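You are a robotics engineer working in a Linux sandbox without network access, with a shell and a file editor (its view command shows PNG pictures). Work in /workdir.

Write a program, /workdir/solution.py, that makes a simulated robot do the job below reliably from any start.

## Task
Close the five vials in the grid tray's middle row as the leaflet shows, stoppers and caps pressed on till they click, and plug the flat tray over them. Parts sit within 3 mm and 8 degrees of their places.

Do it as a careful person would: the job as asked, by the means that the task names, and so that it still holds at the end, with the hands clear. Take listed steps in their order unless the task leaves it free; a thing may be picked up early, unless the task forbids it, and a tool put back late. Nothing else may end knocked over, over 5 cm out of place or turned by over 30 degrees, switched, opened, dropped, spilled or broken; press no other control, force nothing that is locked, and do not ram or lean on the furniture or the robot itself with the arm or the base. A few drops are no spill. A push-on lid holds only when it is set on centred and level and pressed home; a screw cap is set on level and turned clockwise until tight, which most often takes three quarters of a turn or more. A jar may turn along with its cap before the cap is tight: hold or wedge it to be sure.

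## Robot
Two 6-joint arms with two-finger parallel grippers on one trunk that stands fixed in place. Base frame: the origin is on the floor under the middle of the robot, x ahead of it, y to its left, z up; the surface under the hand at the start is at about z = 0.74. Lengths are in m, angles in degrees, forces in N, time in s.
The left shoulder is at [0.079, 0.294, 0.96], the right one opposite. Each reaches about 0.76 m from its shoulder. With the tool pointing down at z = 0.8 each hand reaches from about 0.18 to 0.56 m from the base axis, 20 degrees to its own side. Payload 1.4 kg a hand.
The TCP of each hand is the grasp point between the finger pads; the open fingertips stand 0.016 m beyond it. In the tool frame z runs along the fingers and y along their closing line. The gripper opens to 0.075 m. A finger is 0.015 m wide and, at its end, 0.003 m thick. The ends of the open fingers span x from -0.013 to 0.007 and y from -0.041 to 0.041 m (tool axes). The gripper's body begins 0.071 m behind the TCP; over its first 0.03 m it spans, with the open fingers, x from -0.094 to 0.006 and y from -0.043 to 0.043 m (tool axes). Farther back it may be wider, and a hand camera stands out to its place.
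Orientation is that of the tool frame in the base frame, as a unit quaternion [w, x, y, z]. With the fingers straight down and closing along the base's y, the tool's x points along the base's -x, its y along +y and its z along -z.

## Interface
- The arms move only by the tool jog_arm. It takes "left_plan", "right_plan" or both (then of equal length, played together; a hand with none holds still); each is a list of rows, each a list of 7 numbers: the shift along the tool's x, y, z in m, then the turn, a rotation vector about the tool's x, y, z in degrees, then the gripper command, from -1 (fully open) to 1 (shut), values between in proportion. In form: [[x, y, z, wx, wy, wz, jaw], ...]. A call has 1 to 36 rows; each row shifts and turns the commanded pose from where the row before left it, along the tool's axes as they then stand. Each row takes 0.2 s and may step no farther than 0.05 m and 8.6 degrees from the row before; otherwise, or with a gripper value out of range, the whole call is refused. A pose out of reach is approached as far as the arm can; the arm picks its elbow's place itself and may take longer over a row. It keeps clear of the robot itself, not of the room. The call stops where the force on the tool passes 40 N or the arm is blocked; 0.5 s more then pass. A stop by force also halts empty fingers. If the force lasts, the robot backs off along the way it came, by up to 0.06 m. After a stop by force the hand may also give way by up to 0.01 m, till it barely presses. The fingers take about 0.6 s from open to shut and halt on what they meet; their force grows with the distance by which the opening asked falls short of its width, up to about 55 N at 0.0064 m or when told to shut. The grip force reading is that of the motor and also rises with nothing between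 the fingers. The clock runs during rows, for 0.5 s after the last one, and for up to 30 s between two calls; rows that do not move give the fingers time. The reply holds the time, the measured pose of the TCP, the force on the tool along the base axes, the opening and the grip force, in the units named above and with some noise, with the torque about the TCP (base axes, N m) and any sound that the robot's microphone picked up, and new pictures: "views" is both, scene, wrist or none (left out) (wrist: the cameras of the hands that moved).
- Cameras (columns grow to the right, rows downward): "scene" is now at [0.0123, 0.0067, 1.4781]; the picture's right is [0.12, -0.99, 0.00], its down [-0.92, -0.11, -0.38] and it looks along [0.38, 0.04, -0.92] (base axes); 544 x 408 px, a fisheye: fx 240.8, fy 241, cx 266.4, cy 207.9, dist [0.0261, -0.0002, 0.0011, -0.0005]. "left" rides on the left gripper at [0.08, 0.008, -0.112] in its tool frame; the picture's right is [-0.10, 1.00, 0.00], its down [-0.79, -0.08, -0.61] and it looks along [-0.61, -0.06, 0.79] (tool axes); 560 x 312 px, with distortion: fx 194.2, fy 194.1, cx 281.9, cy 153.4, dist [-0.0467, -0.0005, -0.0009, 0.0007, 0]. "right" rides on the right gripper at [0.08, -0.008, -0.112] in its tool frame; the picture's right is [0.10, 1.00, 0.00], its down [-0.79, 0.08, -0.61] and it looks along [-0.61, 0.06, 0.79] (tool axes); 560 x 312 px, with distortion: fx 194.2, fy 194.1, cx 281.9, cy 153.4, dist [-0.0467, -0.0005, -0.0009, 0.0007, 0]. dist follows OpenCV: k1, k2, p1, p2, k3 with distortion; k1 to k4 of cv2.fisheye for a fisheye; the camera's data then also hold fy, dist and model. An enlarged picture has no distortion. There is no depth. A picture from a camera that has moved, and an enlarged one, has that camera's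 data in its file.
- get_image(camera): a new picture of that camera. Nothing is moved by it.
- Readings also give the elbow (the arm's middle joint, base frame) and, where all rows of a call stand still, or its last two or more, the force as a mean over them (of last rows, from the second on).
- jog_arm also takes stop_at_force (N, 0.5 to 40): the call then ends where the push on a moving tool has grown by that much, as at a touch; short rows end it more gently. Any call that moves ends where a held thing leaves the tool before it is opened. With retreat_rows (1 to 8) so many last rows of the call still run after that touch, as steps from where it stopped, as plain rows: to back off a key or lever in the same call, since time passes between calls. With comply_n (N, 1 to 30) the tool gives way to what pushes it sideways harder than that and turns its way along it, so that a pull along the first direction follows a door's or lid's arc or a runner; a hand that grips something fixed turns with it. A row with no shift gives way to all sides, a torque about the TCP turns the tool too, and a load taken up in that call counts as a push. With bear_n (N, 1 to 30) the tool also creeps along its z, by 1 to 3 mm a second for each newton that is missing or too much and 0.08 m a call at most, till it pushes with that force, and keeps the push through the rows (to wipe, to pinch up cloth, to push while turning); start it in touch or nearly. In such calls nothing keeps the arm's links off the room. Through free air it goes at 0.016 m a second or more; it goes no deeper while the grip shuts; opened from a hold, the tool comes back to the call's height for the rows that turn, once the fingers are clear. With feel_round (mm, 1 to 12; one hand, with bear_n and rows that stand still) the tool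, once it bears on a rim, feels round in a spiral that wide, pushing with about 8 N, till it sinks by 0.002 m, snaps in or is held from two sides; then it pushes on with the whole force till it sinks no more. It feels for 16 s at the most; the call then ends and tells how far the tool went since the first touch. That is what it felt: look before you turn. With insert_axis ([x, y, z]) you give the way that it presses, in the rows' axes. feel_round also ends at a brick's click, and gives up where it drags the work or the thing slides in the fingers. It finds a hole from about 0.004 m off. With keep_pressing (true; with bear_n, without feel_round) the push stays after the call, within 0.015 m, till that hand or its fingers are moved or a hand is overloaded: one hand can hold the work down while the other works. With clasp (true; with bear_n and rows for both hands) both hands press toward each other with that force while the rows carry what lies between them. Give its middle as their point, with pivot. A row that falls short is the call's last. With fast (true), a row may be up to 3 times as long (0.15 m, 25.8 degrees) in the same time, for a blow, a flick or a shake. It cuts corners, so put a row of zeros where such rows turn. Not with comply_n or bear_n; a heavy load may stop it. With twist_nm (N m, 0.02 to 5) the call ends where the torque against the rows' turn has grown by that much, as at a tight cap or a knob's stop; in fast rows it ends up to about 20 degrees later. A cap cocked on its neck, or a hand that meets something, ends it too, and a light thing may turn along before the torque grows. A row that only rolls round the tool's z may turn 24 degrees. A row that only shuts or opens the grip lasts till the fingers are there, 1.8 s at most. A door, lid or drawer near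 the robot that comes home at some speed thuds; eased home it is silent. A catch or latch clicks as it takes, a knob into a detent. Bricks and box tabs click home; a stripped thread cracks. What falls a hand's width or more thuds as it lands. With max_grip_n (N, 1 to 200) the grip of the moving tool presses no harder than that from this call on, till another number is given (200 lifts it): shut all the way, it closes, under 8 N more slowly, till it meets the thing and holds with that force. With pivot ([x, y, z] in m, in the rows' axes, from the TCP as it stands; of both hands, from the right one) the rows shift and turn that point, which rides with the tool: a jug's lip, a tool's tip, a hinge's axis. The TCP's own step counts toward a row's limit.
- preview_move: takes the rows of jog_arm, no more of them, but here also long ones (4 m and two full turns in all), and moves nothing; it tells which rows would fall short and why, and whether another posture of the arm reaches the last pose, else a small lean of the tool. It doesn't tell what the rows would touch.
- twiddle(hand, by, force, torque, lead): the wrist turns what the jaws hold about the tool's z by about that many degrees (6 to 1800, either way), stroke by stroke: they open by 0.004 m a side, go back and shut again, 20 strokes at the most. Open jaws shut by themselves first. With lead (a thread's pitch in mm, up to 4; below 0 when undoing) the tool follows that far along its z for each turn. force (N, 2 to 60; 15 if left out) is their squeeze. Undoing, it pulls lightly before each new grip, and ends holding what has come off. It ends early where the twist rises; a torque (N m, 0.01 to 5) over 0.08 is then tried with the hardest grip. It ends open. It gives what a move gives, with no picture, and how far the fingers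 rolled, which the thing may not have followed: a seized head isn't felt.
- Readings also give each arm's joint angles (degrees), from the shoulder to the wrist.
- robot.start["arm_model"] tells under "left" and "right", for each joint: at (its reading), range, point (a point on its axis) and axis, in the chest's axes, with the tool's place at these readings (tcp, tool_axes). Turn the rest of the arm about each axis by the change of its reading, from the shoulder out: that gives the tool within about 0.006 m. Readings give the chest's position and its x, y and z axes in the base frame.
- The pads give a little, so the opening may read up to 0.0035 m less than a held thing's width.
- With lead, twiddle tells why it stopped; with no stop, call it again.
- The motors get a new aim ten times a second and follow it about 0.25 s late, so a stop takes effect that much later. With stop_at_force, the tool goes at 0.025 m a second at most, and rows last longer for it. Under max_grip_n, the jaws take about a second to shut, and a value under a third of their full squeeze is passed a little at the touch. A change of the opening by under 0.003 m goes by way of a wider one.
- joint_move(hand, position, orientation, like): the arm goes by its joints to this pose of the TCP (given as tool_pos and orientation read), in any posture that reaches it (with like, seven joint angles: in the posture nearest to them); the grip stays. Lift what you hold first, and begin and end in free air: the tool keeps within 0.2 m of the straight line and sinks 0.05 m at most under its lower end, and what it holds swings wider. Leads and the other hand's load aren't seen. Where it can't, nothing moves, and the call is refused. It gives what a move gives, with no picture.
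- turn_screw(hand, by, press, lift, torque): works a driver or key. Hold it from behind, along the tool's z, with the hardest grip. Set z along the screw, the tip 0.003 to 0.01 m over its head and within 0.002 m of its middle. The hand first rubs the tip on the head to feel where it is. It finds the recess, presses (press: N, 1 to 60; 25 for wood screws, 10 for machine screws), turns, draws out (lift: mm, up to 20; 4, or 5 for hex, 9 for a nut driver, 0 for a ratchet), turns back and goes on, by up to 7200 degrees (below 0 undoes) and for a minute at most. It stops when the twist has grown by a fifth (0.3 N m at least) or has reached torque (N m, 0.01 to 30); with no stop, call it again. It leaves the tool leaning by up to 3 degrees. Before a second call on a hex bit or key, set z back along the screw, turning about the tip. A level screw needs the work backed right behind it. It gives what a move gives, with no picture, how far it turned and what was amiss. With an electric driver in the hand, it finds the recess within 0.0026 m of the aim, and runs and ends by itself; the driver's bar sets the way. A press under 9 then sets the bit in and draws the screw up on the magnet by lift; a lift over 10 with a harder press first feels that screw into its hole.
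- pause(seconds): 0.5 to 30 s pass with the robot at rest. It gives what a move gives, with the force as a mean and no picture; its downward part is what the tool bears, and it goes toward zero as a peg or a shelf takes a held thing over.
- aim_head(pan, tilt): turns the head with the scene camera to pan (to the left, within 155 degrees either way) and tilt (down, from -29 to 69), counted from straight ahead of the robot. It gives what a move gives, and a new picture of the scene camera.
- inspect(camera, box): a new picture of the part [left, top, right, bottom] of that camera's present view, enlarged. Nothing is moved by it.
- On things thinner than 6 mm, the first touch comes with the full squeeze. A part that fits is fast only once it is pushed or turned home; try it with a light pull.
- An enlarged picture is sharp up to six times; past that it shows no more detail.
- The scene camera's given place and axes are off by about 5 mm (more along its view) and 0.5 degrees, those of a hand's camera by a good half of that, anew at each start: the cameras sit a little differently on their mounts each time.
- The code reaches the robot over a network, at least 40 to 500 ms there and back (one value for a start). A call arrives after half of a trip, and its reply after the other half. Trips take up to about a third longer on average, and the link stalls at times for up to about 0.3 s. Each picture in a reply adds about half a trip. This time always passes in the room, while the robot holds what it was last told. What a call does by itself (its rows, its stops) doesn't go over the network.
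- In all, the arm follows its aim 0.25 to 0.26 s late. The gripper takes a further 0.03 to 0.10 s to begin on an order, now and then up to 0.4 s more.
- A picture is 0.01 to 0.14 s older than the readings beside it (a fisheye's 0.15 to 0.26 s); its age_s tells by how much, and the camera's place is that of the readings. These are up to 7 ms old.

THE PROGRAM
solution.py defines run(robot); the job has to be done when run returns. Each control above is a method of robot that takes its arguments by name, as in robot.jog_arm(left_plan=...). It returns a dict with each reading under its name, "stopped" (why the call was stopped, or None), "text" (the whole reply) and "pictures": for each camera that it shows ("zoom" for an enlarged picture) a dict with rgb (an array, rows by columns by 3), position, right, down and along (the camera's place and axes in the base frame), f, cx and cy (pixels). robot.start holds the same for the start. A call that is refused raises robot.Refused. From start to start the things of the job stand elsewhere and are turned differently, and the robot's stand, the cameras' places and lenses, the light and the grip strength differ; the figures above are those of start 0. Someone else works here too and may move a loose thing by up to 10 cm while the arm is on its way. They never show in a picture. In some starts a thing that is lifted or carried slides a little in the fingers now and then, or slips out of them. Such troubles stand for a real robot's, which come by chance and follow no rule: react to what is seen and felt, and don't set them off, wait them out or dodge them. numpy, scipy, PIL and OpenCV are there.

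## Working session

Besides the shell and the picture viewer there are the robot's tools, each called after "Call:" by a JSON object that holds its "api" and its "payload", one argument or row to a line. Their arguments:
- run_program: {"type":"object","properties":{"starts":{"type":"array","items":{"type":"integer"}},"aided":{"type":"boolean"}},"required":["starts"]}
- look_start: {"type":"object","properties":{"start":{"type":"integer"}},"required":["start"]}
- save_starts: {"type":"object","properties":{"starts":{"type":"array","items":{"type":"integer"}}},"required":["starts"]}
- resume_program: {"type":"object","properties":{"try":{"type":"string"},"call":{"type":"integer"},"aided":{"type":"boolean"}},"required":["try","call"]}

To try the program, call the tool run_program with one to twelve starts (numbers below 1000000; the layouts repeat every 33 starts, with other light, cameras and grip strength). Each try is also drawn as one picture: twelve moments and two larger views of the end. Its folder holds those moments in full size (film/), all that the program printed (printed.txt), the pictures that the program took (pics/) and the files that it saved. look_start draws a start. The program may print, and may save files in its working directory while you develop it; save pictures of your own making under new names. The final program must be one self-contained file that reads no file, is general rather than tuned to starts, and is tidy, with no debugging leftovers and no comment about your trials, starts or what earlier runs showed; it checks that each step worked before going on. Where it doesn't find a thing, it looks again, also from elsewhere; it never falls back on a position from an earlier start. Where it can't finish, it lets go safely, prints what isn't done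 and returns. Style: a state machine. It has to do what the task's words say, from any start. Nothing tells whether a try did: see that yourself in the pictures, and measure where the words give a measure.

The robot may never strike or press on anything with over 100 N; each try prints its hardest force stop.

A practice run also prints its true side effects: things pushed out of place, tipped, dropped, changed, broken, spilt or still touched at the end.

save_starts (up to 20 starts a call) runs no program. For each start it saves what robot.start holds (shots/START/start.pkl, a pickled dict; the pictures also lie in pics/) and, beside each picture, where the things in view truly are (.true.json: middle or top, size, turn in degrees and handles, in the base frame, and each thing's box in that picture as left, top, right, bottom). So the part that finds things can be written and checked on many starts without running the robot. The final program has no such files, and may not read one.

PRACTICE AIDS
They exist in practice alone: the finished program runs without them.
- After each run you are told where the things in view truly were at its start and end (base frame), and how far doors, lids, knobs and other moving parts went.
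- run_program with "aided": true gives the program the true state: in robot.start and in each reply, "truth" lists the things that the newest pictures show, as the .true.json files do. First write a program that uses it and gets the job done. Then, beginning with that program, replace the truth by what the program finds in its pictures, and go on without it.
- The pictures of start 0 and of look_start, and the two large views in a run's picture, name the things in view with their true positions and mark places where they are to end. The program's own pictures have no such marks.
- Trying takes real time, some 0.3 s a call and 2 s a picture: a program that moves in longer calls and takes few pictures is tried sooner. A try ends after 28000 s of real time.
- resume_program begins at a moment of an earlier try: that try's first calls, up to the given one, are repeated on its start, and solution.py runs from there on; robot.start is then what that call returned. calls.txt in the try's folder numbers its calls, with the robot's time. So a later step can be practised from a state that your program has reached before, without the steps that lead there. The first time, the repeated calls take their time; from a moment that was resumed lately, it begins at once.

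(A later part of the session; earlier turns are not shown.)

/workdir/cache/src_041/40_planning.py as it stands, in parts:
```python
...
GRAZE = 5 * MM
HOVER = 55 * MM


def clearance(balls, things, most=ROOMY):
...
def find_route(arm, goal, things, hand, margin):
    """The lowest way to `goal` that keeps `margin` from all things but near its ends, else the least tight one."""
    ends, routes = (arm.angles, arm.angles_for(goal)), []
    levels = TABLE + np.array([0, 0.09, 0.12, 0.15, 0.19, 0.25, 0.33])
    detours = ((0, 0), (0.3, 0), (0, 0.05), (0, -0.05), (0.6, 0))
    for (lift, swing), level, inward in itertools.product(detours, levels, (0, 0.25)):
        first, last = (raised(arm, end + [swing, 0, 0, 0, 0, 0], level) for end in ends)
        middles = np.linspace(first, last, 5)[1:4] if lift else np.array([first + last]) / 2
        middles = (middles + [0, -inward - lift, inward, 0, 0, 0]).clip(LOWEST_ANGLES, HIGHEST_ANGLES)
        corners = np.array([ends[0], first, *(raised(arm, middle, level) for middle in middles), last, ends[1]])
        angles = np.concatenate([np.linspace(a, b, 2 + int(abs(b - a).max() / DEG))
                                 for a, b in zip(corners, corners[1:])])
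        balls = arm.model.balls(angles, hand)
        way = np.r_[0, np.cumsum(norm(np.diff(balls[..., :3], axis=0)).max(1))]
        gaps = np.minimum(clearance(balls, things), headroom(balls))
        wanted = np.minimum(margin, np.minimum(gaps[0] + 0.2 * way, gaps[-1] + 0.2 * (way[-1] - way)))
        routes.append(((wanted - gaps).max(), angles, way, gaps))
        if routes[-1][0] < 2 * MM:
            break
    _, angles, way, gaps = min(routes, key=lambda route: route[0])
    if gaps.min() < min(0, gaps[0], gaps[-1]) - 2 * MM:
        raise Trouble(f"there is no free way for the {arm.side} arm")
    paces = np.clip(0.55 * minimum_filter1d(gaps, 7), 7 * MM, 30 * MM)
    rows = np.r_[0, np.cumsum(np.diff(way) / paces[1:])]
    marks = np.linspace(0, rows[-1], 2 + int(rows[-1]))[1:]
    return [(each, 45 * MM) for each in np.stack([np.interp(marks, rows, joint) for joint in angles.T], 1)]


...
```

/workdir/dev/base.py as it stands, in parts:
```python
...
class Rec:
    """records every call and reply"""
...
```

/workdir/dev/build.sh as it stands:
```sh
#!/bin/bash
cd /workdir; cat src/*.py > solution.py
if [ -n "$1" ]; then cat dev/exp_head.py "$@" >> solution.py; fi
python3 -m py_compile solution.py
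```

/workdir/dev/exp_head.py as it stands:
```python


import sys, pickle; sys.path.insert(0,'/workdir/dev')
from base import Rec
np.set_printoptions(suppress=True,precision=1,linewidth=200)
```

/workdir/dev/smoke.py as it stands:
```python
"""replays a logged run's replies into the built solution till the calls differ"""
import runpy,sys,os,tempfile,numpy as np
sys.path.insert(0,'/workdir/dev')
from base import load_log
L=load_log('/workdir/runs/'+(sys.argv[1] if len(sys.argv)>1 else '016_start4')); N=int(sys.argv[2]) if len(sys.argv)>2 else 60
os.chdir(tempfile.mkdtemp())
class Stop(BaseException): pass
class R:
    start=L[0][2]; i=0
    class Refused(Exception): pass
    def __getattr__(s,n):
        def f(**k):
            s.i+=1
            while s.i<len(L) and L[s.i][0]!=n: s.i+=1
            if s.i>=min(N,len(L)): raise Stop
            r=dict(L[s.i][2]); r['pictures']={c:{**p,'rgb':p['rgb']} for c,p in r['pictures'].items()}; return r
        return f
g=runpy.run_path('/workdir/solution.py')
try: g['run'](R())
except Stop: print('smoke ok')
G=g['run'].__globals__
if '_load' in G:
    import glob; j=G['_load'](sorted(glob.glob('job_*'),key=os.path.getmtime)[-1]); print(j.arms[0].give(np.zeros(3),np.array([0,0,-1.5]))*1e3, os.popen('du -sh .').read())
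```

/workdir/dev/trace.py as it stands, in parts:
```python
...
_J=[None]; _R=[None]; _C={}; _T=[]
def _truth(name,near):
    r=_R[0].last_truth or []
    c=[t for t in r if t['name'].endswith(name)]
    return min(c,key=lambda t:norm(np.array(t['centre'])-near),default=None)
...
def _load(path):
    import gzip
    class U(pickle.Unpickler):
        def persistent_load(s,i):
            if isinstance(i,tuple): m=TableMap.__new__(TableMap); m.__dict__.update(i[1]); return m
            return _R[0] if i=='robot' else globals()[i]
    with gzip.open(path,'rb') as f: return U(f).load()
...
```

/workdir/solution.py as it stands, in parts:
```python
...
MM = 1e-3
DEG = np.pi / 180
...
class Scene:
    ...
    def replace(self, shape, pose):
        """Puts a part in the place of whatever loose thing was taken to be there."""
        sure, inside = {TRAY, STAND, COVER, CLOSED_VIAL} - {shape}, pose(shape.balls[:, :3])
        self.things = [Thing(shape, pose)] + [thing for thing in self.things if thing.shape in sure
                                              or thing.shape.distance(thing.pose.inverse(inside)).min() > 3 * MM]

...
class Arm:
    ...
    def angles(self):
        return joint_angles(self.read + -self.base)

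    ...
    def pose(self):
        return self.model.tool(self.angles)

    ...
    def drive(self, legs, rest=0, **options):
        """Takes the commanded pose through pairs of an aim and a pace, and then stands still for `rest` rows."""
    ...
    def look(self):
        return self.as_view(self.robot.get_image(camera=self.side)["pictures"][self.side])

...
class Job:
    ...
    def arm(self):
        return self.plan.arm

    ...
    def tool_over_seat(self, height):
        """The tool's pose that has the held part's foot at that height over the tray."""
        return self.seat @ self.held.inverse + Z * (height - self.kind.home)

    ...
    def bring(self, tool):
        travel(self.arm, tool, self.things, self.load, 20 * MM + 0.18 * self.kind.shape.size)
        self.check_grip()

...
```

```bash
cd /workdir; export OMP_NUM_THREADS=1 OPENBLAS_NUM_THREADS=1
python3 - <<'E'
p='src/40_planning.py'; s=open(p).read()
s=s.replace("""    rows = np.r_[0, np.cumsum(np.diff(way) / paces[1:])]
""","""    rows = np.r_[0, np.cumsum(np.maximum(np.diff(way) / paces[1:], abs(np.diff(angles[:, 1])) / SHOULDER_PACE))]
""")
s=s.replace("HOVER = 55 * MM\n","HOVER = 55 * MM\nSHOULDER_PACE = 2 * DEG       # for each row; a shoulder that trails its command lets the hand dip\n")
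open(p,'w').write(s)
E
cat > dev/d5.py <<'E'
def run(robot):
    global SHOULDER_PACE
    _R[0]=robot=Rec(robot); _J[0]=j=_load('/workdir/runs/041_start221/job_916_carry.pkl'); arm=j.arm
    start,aim=arm.pose,arm.aim; out=[]
    for pace in (2,2,2,3,3,4,4,20,20,20):
        SHOULDER_PACE=pace*DEG
        j.bring(j.tool_over_seat(HOVER)); z=(arm.pose.p-j.tool_over_seat(HOVER).p)*1e3; arm.look()
        t=_truth('grid tray',j.tray.p); out.append((pace,np.round(z).tolist(),t['centre'][:2],t['yaw']))
        SHOULDER_PACE=1*DEG
        j.bring(start+Z*-8*MM); arm.drive([(aim,6*MM)])
    print(*out,sep='; ')
E
dev/build.sh dev/trace.py dev/d5.py; python3 -c "import ast;ast.parse(open('solution.py').read())"; tail -5 solution.py
```

```text
        j.bring(j.tool_over_seat(HOVER)); z=(arm.pose.p-j.tool_over_seat(HOVER).p)*1e3; arm.look()
        t=_truth('grid tray',j.tray.p); out.append((pace,np.round(z).tolist(),t['centre'][:2],t['yaw']))
        SHOULDER_PACE=1*DEG
        j.bring(start+Z*-8*MM); arm.drive([(aim,6*MM)])
    print(*out,sep='; ')
```

Call:
{"api": "resume_program", "payload": {
  "try": "041_start221",
  "call": 916,
  "aided": true
}}

```text
start 221: the program ran to its end; ended at 1792 s after 50 calls; force stops 0; side effects: close cap0 is still touched; picture: runs/042_start221/film.png
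truly, at the start (base frame, m): long white grid tray middle [0.55, 0.023, 0.754], turned -84.0 degrees; powder vial middle [0.506, 0.249, 0.764], turned 147.0 degrees; powder vial middle [0.337, 0.278, 0.764], turned -95.0 degrees; powder vial middle [0.427, -0.007, 0.764], turned -115.0 degrees; powder vial middle [0.482, 0.354, 0.764], turned -48.0 degrees; powder vial middle [0.388, 0.255, 0.764], turned -152.0 degrees; flat white cover tray middle [0.655, -0.271, 0.778], turned 158.0 degrees; long grey stopper middle [0.442, 0.134, 0.746], turned -123.0 degrees; blue vial cap middle [0.662, -0.046, 0.747], turned 134.0 degrees; long grey stopper middle [0.429, 0.086, 0.746], turned 160.0 degrees; blue vial cap middle [0.351, 0.007, 0.747], turned 73.0 degrees; long grey stopper middle [0.665, 0.133, 0.746], turned 22.0 degrees; blue vial cap middle [0.462, -0.325, 0.747], turned 162.0 degrees; long grey stopper middle [0.478, -0.157, 0.746], turned 36.0 degrees; blue vial cap middle [0.379, 0.054, 0.747], turned -99.0 degrees; long grey stopper middle [0.361, 0.145, 0.746], turned 98.0 degrees
truly, at the end (base frame, m): long white grid tray middle [0.535, 0.057, 0.754], turned -100.0 degrees; powder vial middle [0.529, 0.014, 0.776], turned 55.0 degrees; powder vial middle [0.536, 0.057, 0.776], turned -175.0 degrees; powder vial middle [0.52, -0.029, 0.776], turned -175.0 degrees; powder vial middle [0.544, 0.1, 0.776], turned -148.0 degrees; powder vial middle [0.551, 0.144, 0.776], turned -173.0 degrees; flat white cover tray middle [0.655, -0.271, 0.778], turned 158.0 degrees; long grey stopper middle [0.551, 0.144, 0.798], turned 155.0 degrees; blue vial cap middle [0.662, -0.042, 0.762], turned 135.0 degrees; long grey stopper middle [0.536, 0.057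, 0.798], turned 56.0 degrees; blue vial cap middle [0.551, 0.144, 0.8], turned 103.0 degrees; long grey stopper middle [0.529, 0.014, 0.798], turned -18.0 degrees; blue vial cap middle [0.52, -0.029, 0.8], turned -85.0 degrees; long grey stopper middle [0.52, -0.029, 0.798], turned 110.0 degrees; blue vial cap middle [0.536, 0.057, 0.8], turned 160.0 degrees; long grey stopper middle [0.544, 0.1, 0.798], turned 117.0 degrees
(2, [-1.0, -3.0, -8.0], [0.537, 0.055], -99.0); (2, [-2.0, -2.0, -7.0], [0.537, 0.055], -99.0); (2, [-2.0, -3.0, -5.0], [0.537, 0.055], -99.0); (3, [-0.0, -2.0, -4.0], [0.537, 0.055], -99.0); (3, [0.0, -1.0, -5.0], [0.537, 0.055], -99.0); (4, [-0.0, -1.0, -5.0], [0.537, 0.055], -99.0); (4, [-0.0, -1.0, -5.0], [0.537, 0.055], -99.0); (20, [-0.0, -1.0, -3.0], [0.537, 0.055], -99.0); (20, [-1.0, -0.0, -4.0], [0.537, 0.055], -99.0); (20, [-0.0, -1.0, -5.0], [0.535, 0.057], -100.0)
```

```bash
cd /workdir; export OMP_NUM_THREADS=1 OPENBLAS_NUM_THREADS=1
awk 'length>120' src/*.py; dev/build.sh dev/trace.py && python3 dev/smoke.py 031_start43 30 2>&1 | tail -3
```

```text
smoke ok
[ 0.8 -0.1 -1.8 -2.8 -0.9  0. ] 3.7M	.
```

Call:
{"api": "run_program", "payload": {
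  "starts": [132,135,140,141,109,145,114,148,91,92,93,94],
  "aided": true
}}

```text
start 132: the program ran to its end; ended at 1942 s after 1117 calls; force stops 0; side effects: none; picture: runs/043_start132/film.png
truly, at the start (base frame, m): long white grid tray middle [0.512, -0.025, 0.754], turned -92.0 degrees; powder vial middle [0.706, 0.33, 0.764], turned 165.0 degrees; powder vial middle [0.412, 0.044, 0.764], turned -95.0 degrees; powder vial middle [0.386, 0.253, 0.764], turned -173.0 degrees; powder vial middle [0.324, 0.004, 0.764], turned -20.0 degrees; powder vial middle [0.268, 0.114, 0.764], turned -79.0 degrees; flat white cover tray middle [0.611, -0.365, 0.774], turned 180.0 degrees; long grey stopper middle [0.409, -0.005, 0.746], turned -142.0 degrees; blue vial cap middle [0.427, -0.218, 0.747], turned 166.0 degrees; blue vial cap middle [0.444, 0.161, 0.747], turned -4.0 degrees; long grey stopper middle [0.428, 0.284, 0.746], turned 117.0 degrees; blue vial cap middle [0.376, -0.26, 0.747], turned 17.0 degrees; long grey stopper middle [0.553, 0.189, 0.746], turned -125.0 degrees; blue vial cap middle [0.381, -0.072, 0.747], turned -97.0 degrees; long grey stopper middle [0.332, 0.127, 0.746], turned -82.0 degrees; blue vial cap middle [0.418, -0.359, 0.747], turned -88.0 degrees
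truly, at the end (base frame, m): long white grid tray middle [0.513, -0.025, 0.754], turned -92.0 degrees; powder vial middle [0.513, -0.024, 0.776], turned 160.0 degrees; powder vial middle [0.514, 0.019, 0.776], turned -73.0 degrees; powder vial middle [0.516, 0.063, 0.776], turned 92.0 degrees; powder vial middle [0.512, -0.068, 0.776], turned -101.0 degrees; powder vial middle [0.511, -0.112, 0.776], turned -131.0 degrees; flat white cover tray middle [0.513, -0.025, 0.791], turned -92.0 degrees; blue vial cap middle [0.513, -0.024, 0.8], turned -76.0 degrees; blue vial cap middle [0.516, 0.063, 0.8], turned 5.0 degrees; blue vial cap middle [0.512, -0.068, 0.8], turned 165.0 degrees; blue vial cap middle [0.514, 0.019, 0.8], turned -159.0 degrees; blue vial cap middle [0.511, -0.112, 0.8], turned -69.0 degrees; agar dish middle [0.375, -0.545, 0.746], turned 90.0 degrees; agar dish middle [0.375, -0.475, 0.746], turned 90.0 degrees; agar dish middle [0.45, -0.58, 0.746], turned 90.0 degrees; agar dish middle [0.45, -0.51, 0.746], turned 90.0 degrees
                                                                                                                                                                                                                                                                                                                                                                                                                                                                                                                                                                                                                                                                                                                                                                                                                                                                                                                                                                                                                                                                                                                                                                                                                                                                                                                                                                               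                                                                                                                                                                                                                                                                                                                                                                                                                                                                                                                                                                                                                                                                                                                                                                                                                                                                                                                                                                                                             
END; [3 3 3 3 3]; True; {'pick': 18, 'insert': 18, 'press': 5, 'set_down': 1, 'hand_over': 1}; #238 pick: ('the vial is not where it was seen'); #657 align: ('the stopper has turned in the fingers')

start 135: the program ran to its end; ended at 1602 s after 995 calls; force stops 0; side effects: none; picture: runs/043_start135/film.png
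truly, at the start (base frame, m): long white grid tray middle [0.596, 0.072, 0.754], turned -89.0 degrees; powder vial middle [0.459, 0.277, 0.764], turned 170.0 degrees; powder vial middle [0.382, 0.282, 0.764], turned 166.0 degrees; powder vial middle [0.357, 0.362, 0.764], turned -101.0 degrees; powder vial middle [0.395, 0.219, 0.764], turned -22.0 degrees; powder vial middle [0.416, 0.163, 0.764], turned -98.0 degrees; flat white cover tray middle [0.655, -0.205, 0.779], turned -130.0 degrees; long grey stopper middle [0.512, 0.354, 0.746], turned -132.0 degrees; blue vial cap middle [0.372, -0.166, 0.747], turned 119.0 degrees; long grey stopper middle [0.655, 0.263, 0.746], turned 69.0 degrees; blue vial cap middle [0.419, -0.079, 0.747], turned -61.0 degrees; long grey stopper middle [0.458, 0.03, 0.746], turned -51.0 degrees; blue vial cap middle [0.387, 0.099, 0.747], turned -133.0 degrees; long grey stopper middle [0.502, 0.204, 0.746], turned -3.0 degrees; blue vial cap middle [0.36, -0.035, 0.747], turned -59.0 degrees; long grey stopper middle [0.541, 0.277, 0.746], turned 154.0 degrees
truly, at the end (base frame, m): long white grid tray middle [0.597, 0.072, 0.754], turned -89.0 degrees; powder vial middle [0.597, 0.072, 0.776], turned 57.0 degrees; powder vial middle [0.595, 0.16, 0.776], turned -127.0 degrees; powder vial middle [0.596, 0.116, 0.776], turned -42.0 degrees; powder vial middle [0.598, 0.028, 0.776], turned 30.0 degrees; powder vial middle [0.6, -0.015, 0.776], turned -106.0 degrees; flat white cover tray middle [0.597, 0.072, 0.791], turned -89.0 degrees; blue vial cap middle [0.598, 0.028, 0.8], turned 119.0 degrees; blue vial cap middle [0.595, 0.16, 0.8], turned -90.0 degrees; blue vial cap middle [0.6, -0.015, 0.8], turned -92.0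 degrees; blue vial cap middle [0.597, 0.072, 0.8], turned -27.0 degrees; blue vial cap middle [0.596, 0.116, 0.8], turned 132.0 degrees; agar dish middle [0.425, -0.445, 0.746], turned 90.0 degrees; agar dish middle [0.425, -0.375, 0.746], turned 90.0 degrees; agar dish middle [0.5, -0.48, 0.746], turned 90.0 degrees; agar dish middle [0.5, -0.41, 0.746], turned 90.0 degrees
                                                                                                                                                                                                                                                                                                                                                                                                                                                                                                                                                                                                                                                                                                                                                                                                                                                                                                                                                                                                                                                                                                                                                                                                                                                                                                                                                                                                                                                                                                                                                                                                                                                                                                                                                                                                                                                                                                                                                                                                                                                                                                     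                                                                                                                                                                                                                                                                                                                                                                                                               
END; [3 3 3 3 3]; True; {'pick': 16, 'insert': 16, 'press': 5, 'hand_over': 1}

start 140: the program ran to its end; ended at 1421 s after 1072 calls; force stops 0; side effects: none; picture: runs/043_start140/film.png
truly, at the start (base frame, m): long white grid tray middle [0.607, 0.071, 0.754], turned -90.0 degrees; powder vial middle [0.524, 0.388, 0.764], turned 69.0 degrees; powder vial middle [0.35, 0.247, 0.764], turned 56.0 degrees; powder vial middle [0.539, 0.248, 0.764], turned -124.0 degrees; powder vial middle [0.419, 0.302, 0.764], turned 27.0 degrees; powder vial middle [0.34, 0.11, 0.764], turned -13.0 degrees; flat white cover tray middle [0.677, -0.104, 0.774], turned 2.0 degrees; long grey stopper middle [0.644, 0.378, 0.746], turned 2.0 degrees; blue vial cap middle [0.403, 0.002, 0.747], turned 53.0 degrees; long grey stopper middle [0.511, 0.13, 0.746], turned 36.0 degrees; blue vial cap middle [0.481, -0.029, 0.747], turned -159.0 degrees; long grey stopper middle [0.447, 0.216, 0.746], turned 148.0 degrees; blue vial cap middle [0.448, -0.236, 0.747], turned -129.0 degrees; long grey stopper middle [0.55, 0.323, 0.746], turned -21.0 degrees; blue vial cap middle [0.425, -0.098, 0.747], turned 146.0 degrees; long grey stopper middle [0.495, 0.206, 0.746], turned -83.0 degrees
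truly, at the end (base frame, m): long white grid tray middle [0.61, 0.072, 0.754], turned -89.0 degrees; powder vial middle [0.612, 0.027, 0.776], turned 15.0 degrees; powder vial middle [0.61, 0.116, 0.776], turned 8.0 degrees; powder vial middle [0.613, -0.015, 0.776], turned -114.0 degrees; powder vial middle [0.611, 0.072, 0.776], turned -61.0 degrees; powder vial middle [0.609, 0.16, 0.776], turned -61.0 degrees; flat white cover tray middle [0.611, 0.072, 0.791], turned -89.0 degrees; blue vial cap middle [0.61, 0.116, 0.8], turned -6.0 degrees; blue vial cap middle [0.611, 0.072, 0.8], turned 162.0 degrees; blue vial cap middle [0.613, -0.015, 0.8], turned -17.0 degrees; blue vial cap middle [0.612, 0.027, 0.8], turned 117.0 degrees; blue vial cap middle [0.609, 0.16, 0.8], turned -135.0 degrees; agar dish middle [0.425, -0.445, 0.746], turned 90.0 degrees; agar dish middle [0.425, -0.375, 0.746], turned 90.0 degrees; agar dish middle [0.5, -0.48, 0.746], turned 90.0 degrees; agar dish middle [0.5, -0.41, 0.746], turned 90.0 degrees
                                                                                                                                                                                                                                                                                                                                                                                                                                                                                                                                                                                                                                                                                                                                                                                                                                                                                                                                                                                                                                                                                                                                                                                                                                                                                                                                                                                              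                                                                                                                                                                                                                                                                                                                                                                                                                                                                                                                                                                                                                                                                                                                                                                                                                                                                                                                                                                                                                                                                    
END; [3 3 3 3 3]; True; {'pick': 17, 'insert': 17, 'press': 6, 'hand_over': 1}; #306 pick: ('the vial is not where it was seen')

start 141: the program ran to its end; ended at 1689 s after 981 calls; force stops 0; side effects: none; picture: runs/043_start141/film.png
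truly, at the start (base frame, m): long white grid tray middle [0.514, -0.08, 0.754], turned 101.0 degrees; powder vial middle [0.449, 0.241, 0.764], turned 29.0 degrees; powder vial middle [0.595, 0.191, 0.764], turned 101.0 degrees; powder vial middle [0.356, 0.048, 0.764], turned -42.0 degrees; powder vial middle [0.473, 0.158, 0.764], turned 20.0 degrees; powder vial middle [0.348, -0.006, 0.764], turned -130.0 degrees; flat white cover tray middle [0.48, -0.452, 0.781], turned 10.0 degrees; long grey stopper middle [0.546, 0.13, 0.746], turned -169.0 degrees; blue vial cap middle [0.319, 0.223, 0.747], turned 2.0 degrees; long grey stopper middle [0.352, 0.143, 0.746], turned 36.0 degrees; blue vial cap middle [0.377, -0.147, 0.747], turned 94.0 degrees; blue vial cap middle [0.304, -0.236, 0.747], turned 60.0 degrees; long grey stopper middle [0.356, -0.075, 0.746], turned 29.0 degrees; blue vial cap middle [0.285, -0.065, 0.747], turned 2.0 degrees; long grey stopper middle [0.287, 0.022, 0.746], turned 58.0 degrees; blue vial cap middle [0.272, -0.116, 0.747], turned -129.0 degrees
truly, at the end (base frame, m): long white grid tray middle [0.514, -0.081, 0.754], turned 101.0 degrees; powder vial middle [0.499, 0.005, 0.776], turned 66.0 degrees; powder vial middle [0.515, -0.082, 0.776], turned 53.0 degrees; powder vial middle [0.523, -0.124, 0.776], turned -80.0 degrees; powder vial middle [0.507, -0.038, 0.776], turned 39.0 degrees; powder vial middle [0.532, -0.167, 0.776], turned -160.0 degrees; flat white cover tray middle [0.515, -0.081, 0.791], turned -79.0 degrees; blue vial cap middle [0.532, -0.167, 0.8], turned 23.0 degrees; blue vial cap middle [0.515, -0.082, 0.8], turned 71.0 degrees; blue vial cap middle [0.499, 0.005, 0.8], turned 41.0 degrees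; blue vial cap middle [0.507, -0.038, 0.8], turned -88.0 degrees; agar dish middle [0.375, -0.525, 0.746], turned 90.0 degrees; agar dish middle [0.375, -0.595, 0.746], turned 90.0 degrees; agar dish middle [0.45, -0.56, 0.746], turned 90.0 degrees; agar dish middle [0.451, -0.5, 0.746], turned 89.0 degrees; agar dish middle [0.45, -0.63, 0.746], turned 90.0 degrees
                                                                                                                                                                                                                                                                                                                                                                                                                                                                                                                                                                                                                                                                                                                                                                                                                                                                                                                                                                                                                                                                                                                                                                                                                                                                                                                                                                                                                                                                                                                                                                                                                                                                                                                                                                                                                                                                                                                                                                                                                                                                                                              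                                                                                                                                                                                                                                                                                                                                                  
END; [3 3 3 3 3]; True; {'pick': 16, 'insert': 16, 'press': 5, 'hand_over': 1}; #912 choose: ('no way is found to move the cover')

start 109: the program ran to its end; ended at 1444 s after 1049 calls; force stops 0; side effects: none; picture: runs/043_start109/film.png
truly, at the start (base frame, m): long white grid tray middle [0.64, -0.067, 0.754], turned -86.0 degrees; powder vial middle [0.654, 0.267, 0.764], turned 101.0 degrees; powder vial middle [0.663, 0.141, 0.764], turned 0.0 degrees; powder vial middle [0.437, -0.034, 0.764], turned 47.0 degrees; powder vial middle [0.413, 0.172, 0.764], turned 160.0 degrees; powder vial middle [0.456, -0.121, 0.764], turned -117.0 degrees; flat white cover tray middle [0.562, -0.35, 0.78], turned -14.0 degrees; long grey stopper middle [0.559, 0.211, 0.746], turned -129.0 degrees; blue vial cap middle [0.487, -0.218, 0.747], turned 77.0 degrees; long grey stopper middle [0.443, 0.049, 0.746], turned -146.0 degrees; blue vial cap middle [0.422, -0.457, 0.747], turned 67.0 degrees; long grey stopper middle [0.53, -0.175, 0.746], turned 90.0 degrees; blue vial cap middle [0.567, -0.248, 0.747], turned 72.0 degrees; long grey stopper middle [0.471, 0.14, 0.746], turned 165.0 degrees; blue vial cap middle [0.526, 0.011, 0.747], turned -84.0 degrees; long grey stopper middle [0.514, 0.054, 0.746], turned -158.0 degrees
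truly, at the end (base frame, m): long white grid tray middle [0.664, -0.095, 0.754], turned -88.0 degrees; powder vial middle [0.66, -0.007, 0.776], turned 60.0 degrees; powder vial middle [0.664, -0.095, 0.776], turned -109.0 degrees; powder vial middle [0.666, -0.139, 0.776], turned -23.0 degrees; powder vial middle [0.662, -0.051, 0.776], turned 136.0 degrees; powder vial middle [0.668, -0.183, 0.776], turned -66.0 degrees; flat white cover tray middle [0.665, -0.095, 0.791], turned 92.0 degrees; blue vial cap middle [0.668, -0.183, 0.8], turned 149.0 degrees; blue vial cap middle [0.666, -0.139, 0.8], turned 39.0 degrees; blue vial cap middle [0.662, -0.051, 0.8], turned 104.0 degrees; blue vial cap middle [0.66, -0.007, 0.8], turned -72.0 degrees; blue vial cap middle [0.664, -0.095, 0.8], turned -97.0 degrees; agar dish middle [0.475, -0.525, 0.746], turned 90.0 degrees; agar dish middle [0.475, -0.595, 0.746], turned 90.0 degrees
                                                                                                                                                                                                                                                                                                                                                                                                                                                                                                                                                                                                                                                                                                                                                                                                                                                                                                                                                                                                                                                                                                                                                                                                                                                                                                                                                                                                                                                                                                       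                                                                                                                                                                                                                                                                                                                                                                                                                                                                                                                                                                                                                                                                                                                                                                                                                                                                                                                      
END; [3 3 3 3 3]; True; {'pick': 17, 'insert': 17, 'set_down': 1, 'press': 5, 'hand_over': 1}; #20 calibrate: ("the left hand's views of the grid tray do not agree")

start 145: the program ran to its end; ended at 1669 s after 983 calls; force stops 0; side effects: none; picture: runs/043_start145/film.png
truly, at the start (base frame, m): long white grid tray middle [0.547, 0.131, 0.754], turned -90.0 degrees; powder vial middle [0.454, 0.419, 0.764], turned -80.0 degrees; powder vial middle [0.354, 0.39, 0.764], turned -160.0 degrees; powder vial middle [0.56, 0.409, 0.764], turned -169.0 degrees; powder vial middle [0.607, 0.307, 0.764], turned 149.0 degrees; powder vial middle [0.501, 0.316, 0.764], turned 66.0 degrees; flat white cover tray middle [0.632, -0.095, 0.779], turned 170.0 degrees; long grey stopper middle [0.379, 0.217, 0.746], turned -59.0 degrees; blue vial cap middle [0.404, 0.278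, 0.747], turned -24.0 degrees; long grey stopper middle [0.413, 0.115, 0.746], turned 39.0 degrees; blue vial cap middle [0.345, -0.036, 0.747], turned -158.0 degrees; long grey stopper middle [0.352, 0.33, 0.746], turned -95.0 degrees; blue vial cap middle [0.374, -0.104, 0.747], turned 154.0 degrees; long grey stopper middle [0.357, 0.093, 0.746], turned 102.0 degrees; blue vial cap middle [0.335, 0.266, 0.747], turned -116.0 degrees; long grey stopper middle [0.455, 0.154, 0.746], turned -11.0 degrees
truly, at the end (base frame, m): long white grid tray middle [0.547, 0.131, 0.754], turned -90.0 degrees; powder vial middle [0.547, 0.218, 0.776], turned -162.0 degrees; powder vial middle [0.548, 0.13, 0.776], turned -162.0 degrees; powder vial middle [0.548, 0.174, 0.776], turned 123.0 degrees; powder vial middle [0.548, 0.043, 0.776], turned -136.0 degrees; powder vial middle [0.548, 0.086, 0.776], turned 94.0 degrees; flat white cover tray middle [0.547, 0.13, 0.791], turned 90.0 degrees; blue vial cap middle [0.548, 0.043, 0.8], turned -127.0 degrees; agar dish middle [0.425, -0.395, 0.746], turned 90.0 degrees; agar dish middle [0.425, -0.325, 0.746], turned 90.0 degrees; agar dish middle [0.5, -0.43, 0.746], turned 90.0 degrees
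                                                                                                                                                                                                                                                                                                                                                                                                                                                                                                                                                                                                                                                                                                                                                                                                                                                                                                                                                                                                                                                                                                                                                                                                                                                                                                                                                                                                                                                                                                                                                                                                                                                                                                                                                                                                                                                                                                                                                                                                                                                                                                                                                                                                                                                                                                                                                                                                                                                                                                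                                    
END; [3 3 3 3 3]; True; {'pick': 16, 'insert': 16, 'press': 5}

start 114: the program ran to its end; ended at 1524 s after 1310 calls; force stops 0; side effects: none; picture: runs/043_start114/film.png
truly, at the start (base frame, m): long white grid tray middle [0.59, 0.139, 0.754], turned -85.0 degrees; powder vial middle [0.48, 0.286, 0.764], turned -179.0 degrees; powder vial middle [0.471, 0.385, 0.764], turned -163.0 degrees; powder vial middle [0.463, 0.168, 0.764], turned -83.0 degrees; powder vial middle [0.361, 0.266, 0.764], turned -107.0 degrees; powder vial middle [0.422, 0.344, 0.764], turned -85.0 degrees; flat white cover tray middle [0.584, -0.153, 0.779], turned -177.0 degrees; long grey stopper middle [0.437, 0.445, 0.746], turned -79.0 degrees; blue vial cap middle [0.657, -0.062, 0.747], turned 141.0 degrees; long grey stopper middle [0.349, 0.356, 0.746], turned -25.0 degrees; blue vial cap middle [0.36, 0.044, 0.747], turned 29.0 degrees; long grey stopper middle [0.551, -0.043, 0.746], turned -162.0 degrees; blue vial cap middle [0.341, 0.212, 0.747], turned -47.0 degrees; long grey stopper middle [0.358, -0.003, 0.746], turned 87.0 degrees; blue vial cap middle [0.414, 0.238, 0.747], turned -6.0 degrees; long grey stopper middle [0.422, 0.151, 0.746], turned 95.0 degrees
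truly, at the end (base frame, m): long white grid tray middle [0.593, 0.141, 0.754], turned -85.0 degrees; powder vial middle [0.601, 0.054, 0.776], turned -142.0 degrees; powder vial middle [0.585, 0.229, 0.776], turned -116.0 degrees; powder vial middle [0.597, 0.097, 0.776], turned -176.0 degrees; powder vial middle [0.589, 0.185, 0.776], turned 118.0 degrees; powder vial middle [0.593, 0.141, 0.776], turned 177.0 degrees; flat white cover tray middle [0.593, 0.141, 0.791], turned 95.0 degrees; blue vial cap middle [0.601, 0.054, 0.8], turned -141.0 degrees; blue vial cap middle [0.593, 0.141, 0.8], turned -66.0 degrees; blue vial cap middle [0.589, 0.185, 0.8], turned 178.0 degrees; blue vial cap middle [0.585, 0.229, 0.8], turned 10.0 degrees; blue vial cap middle [0.597, 0.097, 0.8], turned -150.0 degrees; agar dish middle [0.425, -0.395, 0.746], turned 90.0 degrees; agar dish middle [0.425, -0.325, 0.746], turned 90.0 degrees; agar dish middle [0.5, -0.43, 0.746], turned 90.0 degrees
                                                                                                                                                                                                                                                                                                                                                                                                                                                                                                                                                                                                                                                                                                                                                                                                                                                                                                                                                                                                                                                                                                                                                                                                                                                                                                                                                                                                                                                 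                                                                                                                                                                                                                                                                                                                                                                                                                                                                                                                                                                                                                                                                                                                                                                                                                                                                                                                                                                                                               
END; [3 3 3 3 3]; True; {'pick': 18, 'insert': 26, 'press': 5, 'set_down': 1}; #430 pick: ('the stopper is not where it was seen')

start 148: the program ran to its end; ended at 1541 s after 1150 calls; force stops 0; side effects: none; picture: runs/043_start148/film.png
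truly, at the start (base frame, m): long white grid tray middle [0.638, 0.008, 0.754], turned -84.0 degrees; powder vial middle [0.527, 0.244, 0.764], turned 41.0 degrees; powder vial middle [0.475, 0.182, 0.764], turned 165.0 degrees; powder vial middle [0.638, 0.183, 0.764], turned 146.0 degrees; powder vial middle [0.489, -0.03, 0.764], turned -87.0 degrees; powder vial middle [0.404, 0.225, 0.764], turned 26.0 degrees; flat white cover tray middle [0.685, -0.206, 0.767], turned 170.0 degrees; long grey stopper middle [0.465, 0.279, 0.746], turned -119.0 degrees; blue vial cap middle [0.527, 0.017, 0.747], turned 87.0 degrees; blue vial cap middle [0.417, -0.27, 0.747], turned 109.0 degrees; blue vial cap middle [0.394, -0.083, 0.747], turned -169.0 degrees; long grey stopper middle [0.435, -0.041, 0.746], turned 93.0 degrees; blue vial cap middle [0.473, 0.12, 0.747], turned -156.0 degrees; long grey stopper middle [0.429, -0.135, 0.746], turned -88.0 degrees; blue vial cap middle [0.387, 0.117, 0.747], turned 160.0 degrees
truly, at the end (base frame, m): long white grid tray middle [0.647, 0.011, 0.754], turned -84.0 degrees; powder vial middle [0.643, 0.054, 0.776], turned 34.0 degrees; powder vial middle [0.638, 0.098, 0.776], turned -162.0 degrees; powder vial middle [0.647, 0.011, 0.776], turned -179.0 degrees; powder vial middle [0.657, -0.077, 0.776], turned -129.0 degrees; powder vial middle [0.652, -0.033, 0.776], turned -20.0 degrees; flat white cover tray middle [0.648, 0.011, 0.791], turned 96.0 degrees; long grey stopper middle [0.638, 0.098, 0.798], turned 147.0 degrees; blue vial cap middle [0.647, 0.011, 0.8], turned 43.0 degrees; long grey stopper middle [0.643, 0.054, 0.798], turned -124.0 degrees; blue vial cap middle [0.652, -0.033, 0.8], turned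 45.0 degrees; blue vial cap middle [0.643, 0.054, 0.8], turned 156.0 degrees; blue vial cap middle [0.638, 0.098, 0.8], turned 130.0 degrees; blue vial cap middle [0.657, -0.077, 0.8], turned 126.0 degrees; agar dish middle [0.475, -0.545, 0.746], turned 90.0 degrees; agar dish middle [0.475, -0.475, 0.746], turned 90.0 degrees
                                                                                                                                                                                                                                                                                                                                                                                                                                                                                                                                                                                                                                                                                                                                                                                                                                                                                                                                                                                                                                                                                                                                                                                                                                                                                                                                                                                                                                                                                                                                                                                                                                                                                                                                                                                                                                                                                                                                                                                                                                                                                                                                                     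                                                                                                                                                                                           
END; [3 3 3 3 3]; True; {'pick': 18, 'insert': 20, 'press': 5, 'set_down': 2}; #1038 set_down: ('the right arm stopped short (stopped in row 18 (right hand): the held thing left the ; #1039 survey: ('the cover has slipped out of the fingers')

start 91: the program ran to its end; ended at 1543 s after 1050 calls; force stops 0; side effects: none; picture: runs/043_start91/film.png
truly, at the start (base frame, m): long white grid tray middle [0.568, -0.053, 0.754], turned 101.0 degrees; powder vial middle [0.484, 0.312, 0.764], turned -118.0 degrees; powder vial middle [0.422, 0.1, 0.764], turned -24.0 degrees; powder vial middle [0.443, 0.032, 0.764], turned 163.0 degrees; powder vial middle [0.532, 0.171, 0.764], turned 18.0 degrees; powder vial middle [0.471, 0.232, 0.764], turned -69.0 degrees; flat white cover tray middle [0.633, -0.314, 0.779], turned 17.0 degrees; long grey stopper middle [0.604, 0.129, 0.746], turned -33.0 degrees; blue vial cap middle [0.379, 0.28, 0.747], turned -78.0 degrees; long grey stopper middle [0.584, 0.189, 0.746], turned 22.0 degrees; blue vial cap middle [0.401, -0.073, 0.747], turned 5.0 degrees; long grey stopper middle [0.347, 0.086, 0.746], turned -157.0 degrees; blue vial cap middle [0.376, -0.342, 0.747], turned 79.0 degrees; long grey stopper middle [0.424, -0.17, 0.746], turned -169.0 degrees; blue vial cap middle [0.448, -0.236, 0.747], turned 41.0 degrees; long grey stopper middle [0.378, -0.258, 0.746], turned -42.0 degrees
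truly, at the end (base frame, m): long white grid tray middle [0.572, -0.052, 0.754], turned 101.0 degrees; powder vial middle [0.581, -0.094, 0.776], turned 156.0 degrees; powder vial middle [0.589, -0.138, 0.776], turned -27.0 degrees; powder vial middle [0.564, -0.009, 0.776], turned -167.0 degrees; powder vial middle [0.572, -0.052, 0.776], turned -10.0 degrees; powder vial middle [0.556, 0.034, 0.776], turned -150.0 degrees; flat white cover tray middle [0.573, -0.052, 0.791], turned 101.0 degrees; blue vial cap middle [0.589, -0.138, 0.8], turned 31.0 degrees; agar dish middle [0.425, -0.545, 0.746], turned 90.0 degrees; agar dish middle [0.425, -0.475, 0.746], turned 90.0 degrees; agar dish middle [0.5, -0.58, 0.746], turned 90.0 degrees; agar dish middle [0.5, -0.51, 0.746], turned 90.0 degrees; agar dish middle [0.5, -0.44, 0.746], turned 90.0 degrees
                                                                                                                                                                                                                                                                                                                                                                                                                                                                                                                                                                                                                                                                                                                                                                                                                                                                                                                                                                                                                                                                                                                                                                                                                                                                                                                                                                                                                                                                                                                                                                                      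                                                                                                                                                                                                                                                                                                                                                                                                                                                                                                                                                                                                                                                                                                                                                                                                                                                                                                                              
END; [3 3 3 3 3]; True; {'pick': 16, 'insert': 18, 'press': 5, 'hand_over': 1}

start 92: the program ran to its end; ended at 1621 s after 971 calls; force stops 0; side effects: none; picture: runs/043_start92/film.png
truly, at the start (base frame, m): long white grid tray middle [0.536, 0.084, 0.754], turned -90.0 degrees; powder vial middle [0.36, 0.105, 0.764], turned -58.0 degrees; powder vial middle [0.519, 0.328, 0.764], turned -141.0 degrees; powder vial middle [0.616, 0.28, 0.764], turned 57.0 degrees; powder vial middle [0.34, 0.356, 0.764], turned 55.0 degrees; powder vial middle [0.387, 0.271, 0.764], turned -15.0 degrees; flat white cover tray middle [0.509, -0.21, 0.778], turned -34.0 degrees; long grey stopper middle [0.311, 0.3, 0.746], turned -64.0 degrees; blue vial cap middle [0.423, -0.002, 0.747], turned 95.0 degrees; long grey stopper middle [0.423, 0.058, 0.746], turned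 134.0 degrees; blue vial cap middle [0.552, 0.262, 0.747], turned -143.0 degrees; long grey stopper middle [0.43, 0.256, 0.746], turned 98.0 degrees; blue vial cap middle [0.307, -0.081, 0.747], turned 172.0 degrees; long grey stopper middle [0.416, 0.118, 0.746], turned 85.0 degrees; blue vial cap middle [0.304, -0.155, 0.747], turned -105.0 degrees; long grey stopper middle [0.32, 0.431, 0.746], turned -164.0 degrees
truly, at the end (base frame, m): long white grid tray middle [0.536, 0.084, 0.754], turned -90.0 degrees; powder vial middle [0.537, -0.003, 0.776], turned -107.0 degrees; powder vial middle [0.537, 0.128, 0.776], turned -92.0 degrees; powder vial middle [0.537, 0.172, 0.776], turned -12.0 degrees; powder vial middle [0.537, 0.04, 0.776], turned 55.0 degrees; powder vial middle [0.537, 0.084, 0.776], turned -2.0 degrees; flat white cover tray middle [0.536, 0.084, 0.791], turned 90.0 degrees; long grey stopper middle [0.537, -0.003, 0.798], turned -38.0 degrees; blue vial cap middle [0.537, 0.128, 0.8], turned 15.0 degrees; blue vial cap middle [0.537, 0.04, 0.8], turned -153.0 degrees; blue vial cap middle [0.537, 0.084, 0.8], turned -104.0 degrees; agar dish middle [0.375, -0.445, 0.746], turned 90.0 degrees; agar dish middle [0.375, -0.375, 0.746], turned 90.0 degrees; agar dish middle [0.45, -0.48, 0.746], turned 90.0 degrees; agar dish middle [0.45, -0.41, 0.746], turned 90.0 degrees; sampler base middle [0.513, -0.64, 0.756], turned -90.0 degrees
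                                                                                                                                                                                                                                                                                                                                                                                                                                                                                                                                                                                                                                                                                                                                                                                                                                                                                                                                                                                                                                                                                                                                                                                                                                                                                                                                                                                                                                                                                                                                                                                                                                                                                                                                                                                                                                                                                                                                                                                                                                                                                                                                                                                                                                                                                                                                                                                                                                                                                                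                       
END; [3 3 3 3 3]; True; {'pick': 16, 'insert': 17, 'press': 4, 'search': 1}

start 93: the program ran to its end; ended at 2588 s after 1242 calls; force stops 0; side effects: none; picture: runs/043_start93/film.png
truly, at the start (base frame, m): long white grid tray middle [0.474, 0.115, 0.754], turned 84.0 degrees; powder vial middle [0.485, 0.448, 0.764], turned 57.0 degrees; powder vial middle [0.364, 0.374, 0.764], turned -59.0 degrees; powder vial middle [0.282, 0.085, 0.764], turned 46.0 degrees; powder vial middle [0.312, 0.375, 0.764], turned 126.0 degrees; powder vial middle [0.382, 0.433, 0.764], turned 142.0 degrees; flat white cover tray middle [0.49, -0.125, 0.779], turned 0.0 degrees; long grey stopper middle [0.451, 0.337, 0.746], turned -96.0 degrees; blue vial cap middle [0.604, -0.062, 0.747], turned -24.0 degrees; long grey stopper middle [0.309, 0.237, 0.746], turned -144.0 degrees; blue vial cap middle [0.311, -0.196, 0.747], turned -47.0 degrees; long grey stopper middle [0.547, 0.381, 0.746], turned -163.0 degrees; blue vial cap middle [0.355, 0.165, 0.747], turned -53.0 degrees; long grey stopper middle [0.383, -0.07, 0.746], turned 94.0 degrees; blue vial cap middle [0.36, 0.289, 0.747], turned -95.0 degrees; long grey stopper middle [0.31, 0.307, 0.746], turned -105.0 degrees
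truly, at the end (base frame, m): long white grid tray middle [0.474, 0.115, 0.754], turned 84.0 degrees; powder vial middle [0.378, 0.294, 0.752], turned -12.0 degrees; powder vial middle [0.474, 0.115, 0.776], turned -105.0 degrees; powder vial middle [0.465, 0.028, 0.776], turned -26.0 degrees; powder vial middle [0.47, 0.071, 0.776], turned 128.0 degrees; powder vial middle [0.479, 0.159, 0.776], turned 107.0 degrees; flat white cover tray middle [0.49, -0.125, 0.779], turned 0.0 degrees; long grey stopper middle [0.479, 0.159, 0.798], turned -120.0 degrees; long grey stopper middle [0.465, 0.028, 0.798], turned -152.0 degrees; blue vial cap middle [0.311, -0.196, 0.747], turned -47.0 degrees; long grey stopper middle [0.47, 0.071, 0.798], turned 99.0 degrees; blue vial cap middle [0.355, 0.165, 0.747], turned -53.0 degrees; long grey stopper middle [0.483, 0.204, 0.758], turned 80.0 degrees; blue vial cap middle [0.351, 0.29, 0.747], turned -93.0 degrees; blue vial cap middle [0.318, -0.122, 0.747], turned 155.0 degrees; agar dish middle [0.325, -0.395, 0.746], turned 90.0 degrees
                                                                                                                                                                                                                                                                                                                                                                                                                                                                                                                                                                                                                                                                                                                                                                                                                                                                                                                                                                                                                                                                                                                                                                                                                                                                                                                                                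                                                                                                                                                                                                                                                                                                                                                                                                                                                                                                                                                                                                                                                                                                               
END; [2 2 2 2 1]; False; {'pick': 17, 'insert': 11, 'press': 7, 'set_down': 1, 'search': 7}; #627 align: ('the stopper has turned in the fingers'); #782 check: ('the stopper is not in its seat'); #855 search: ("the hands' cameras find no stopper"); #923 search: ("the hands' cameras find no stopper"); #955 pick: ('the stopper is not where it was seen'); #1024 search: ("the hands' cameras find no stopper"); #1093 search: ("the hands' cameras find no stopper"); #1166 search: ("the hands' cameras find no stopper")

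start 94: the program ran to its end; ended at 1636 s after 990 calls; force stops 0; side effects: none; picture: runs/043_start94/film.png
truly, at the start (base frame, m): long white grid tray middle [0.551, 0.077, 0.754], turned -86.0 degrees; powder vial middle [0.408, 0.357, 0.764], turned -27.0 degrees; powder vial middle [0.398, 0.195, 0.764], turned -40.0 degrees; powder vial middle [0.555, 0.366, 0.764], turned 13.0 degrees; powder vial middle [0.455, 0.249, 0.764], turned 12.0 degrees; powder vial middle [0.377, 0.072, 0.764], turned -96.0 degrees; flat white cover tray middle [0.506, -0.201, 0.778], turned -33.0 degrees; long grey stopper middle [0.271, 0.087, 0.746], turned 117.0 degrees; blue vial cap middle [0.293, -0.009, 0.747], turned 65.0 degrees; long grey stopper middle [0.508, 0.29, 0.746], turned 166.0 degrees; blue vial cap middle [0.312, 0.18, 0.747], turned -29.0 degrees; long grey stopper middle [0.458, 0.404, 0.746], turned -101.0 degrees; blue vial cap middle [0.316, 0.082, 0.747], turned -13.0 degrees; long grey stopper middle [0.567, 0.304, 0.746], turned 100.0 degrees; blue vial cap middle [0.426, 0.113, 0.747], turned 44.0 degrees; long grey stopper middle [0.387, 0.295, 0.746], turned 141.0 degrees
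truly, at the end (base frame, m): long white grid tray middle [0.552, 0.077, 0.754], turned -86.0 degrees; powder vial middle [0.552, 0.077, 0.776], turned -138.0 degrees; powder vial middle [0.555, 0.033, 0.776], turned -130.0 degrees; powder vial middle [0.557, -0.01, 0.776], turned 3.0 degrees; powder vial middle [0.546, 0.164, 0.776], turned 63.0 degrees; powder vial middle [0.549, 0.12, 0.776], turned -74.0 degrees; flat white cover tray middle [0.552, 0.077, 0.791], turned -86.0 degrees; blue vial cap middle [0.557, -0.01, 0.8], turned -44.0 degrees; blue vial cap middle [0.549, 0.12, 0.8], turned 21.0 degrees; blue vial cap middle [0.546, 0.164, 0.8], turned -63.0 degrees; agar dish middle [0.375, -0.445, 0.746], turned 90.0 degrees; agar dish middle [0.375, -0.375, 0.746], turned 90.0 degrees; agar dish middle [0.45, -0.48, 0.746], turned 90.0 degrees; agar dish middle [0.45, -0.41, 0.746], turned 90.0 degrees; sampler base middle [0.513, -0.64, 0.756], turned -90.0 degrees; agar dish middle [0.45, -0.34, 0.746], turned 90.0 degrees
                                                                                                                                                                                                                                                                                                                                                                                                                                                                                                                                                                                                                                                                                                                                                                                                                                                                                                                                                                                                                                                                                                                                                                                                                                                                                                                                                                                              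                                                                                                                                                                                                                                                                                                                                                                                                                                                                                                                                                                                                                                                                                                                                                                                                                                                                                                                                                                                                                                                                                    
END; [3 3 3 3 3]; True; {'pick': 17, 'insert': 17, 'press': 4}; #224 pick: ('the vial is not where it was seen')
```

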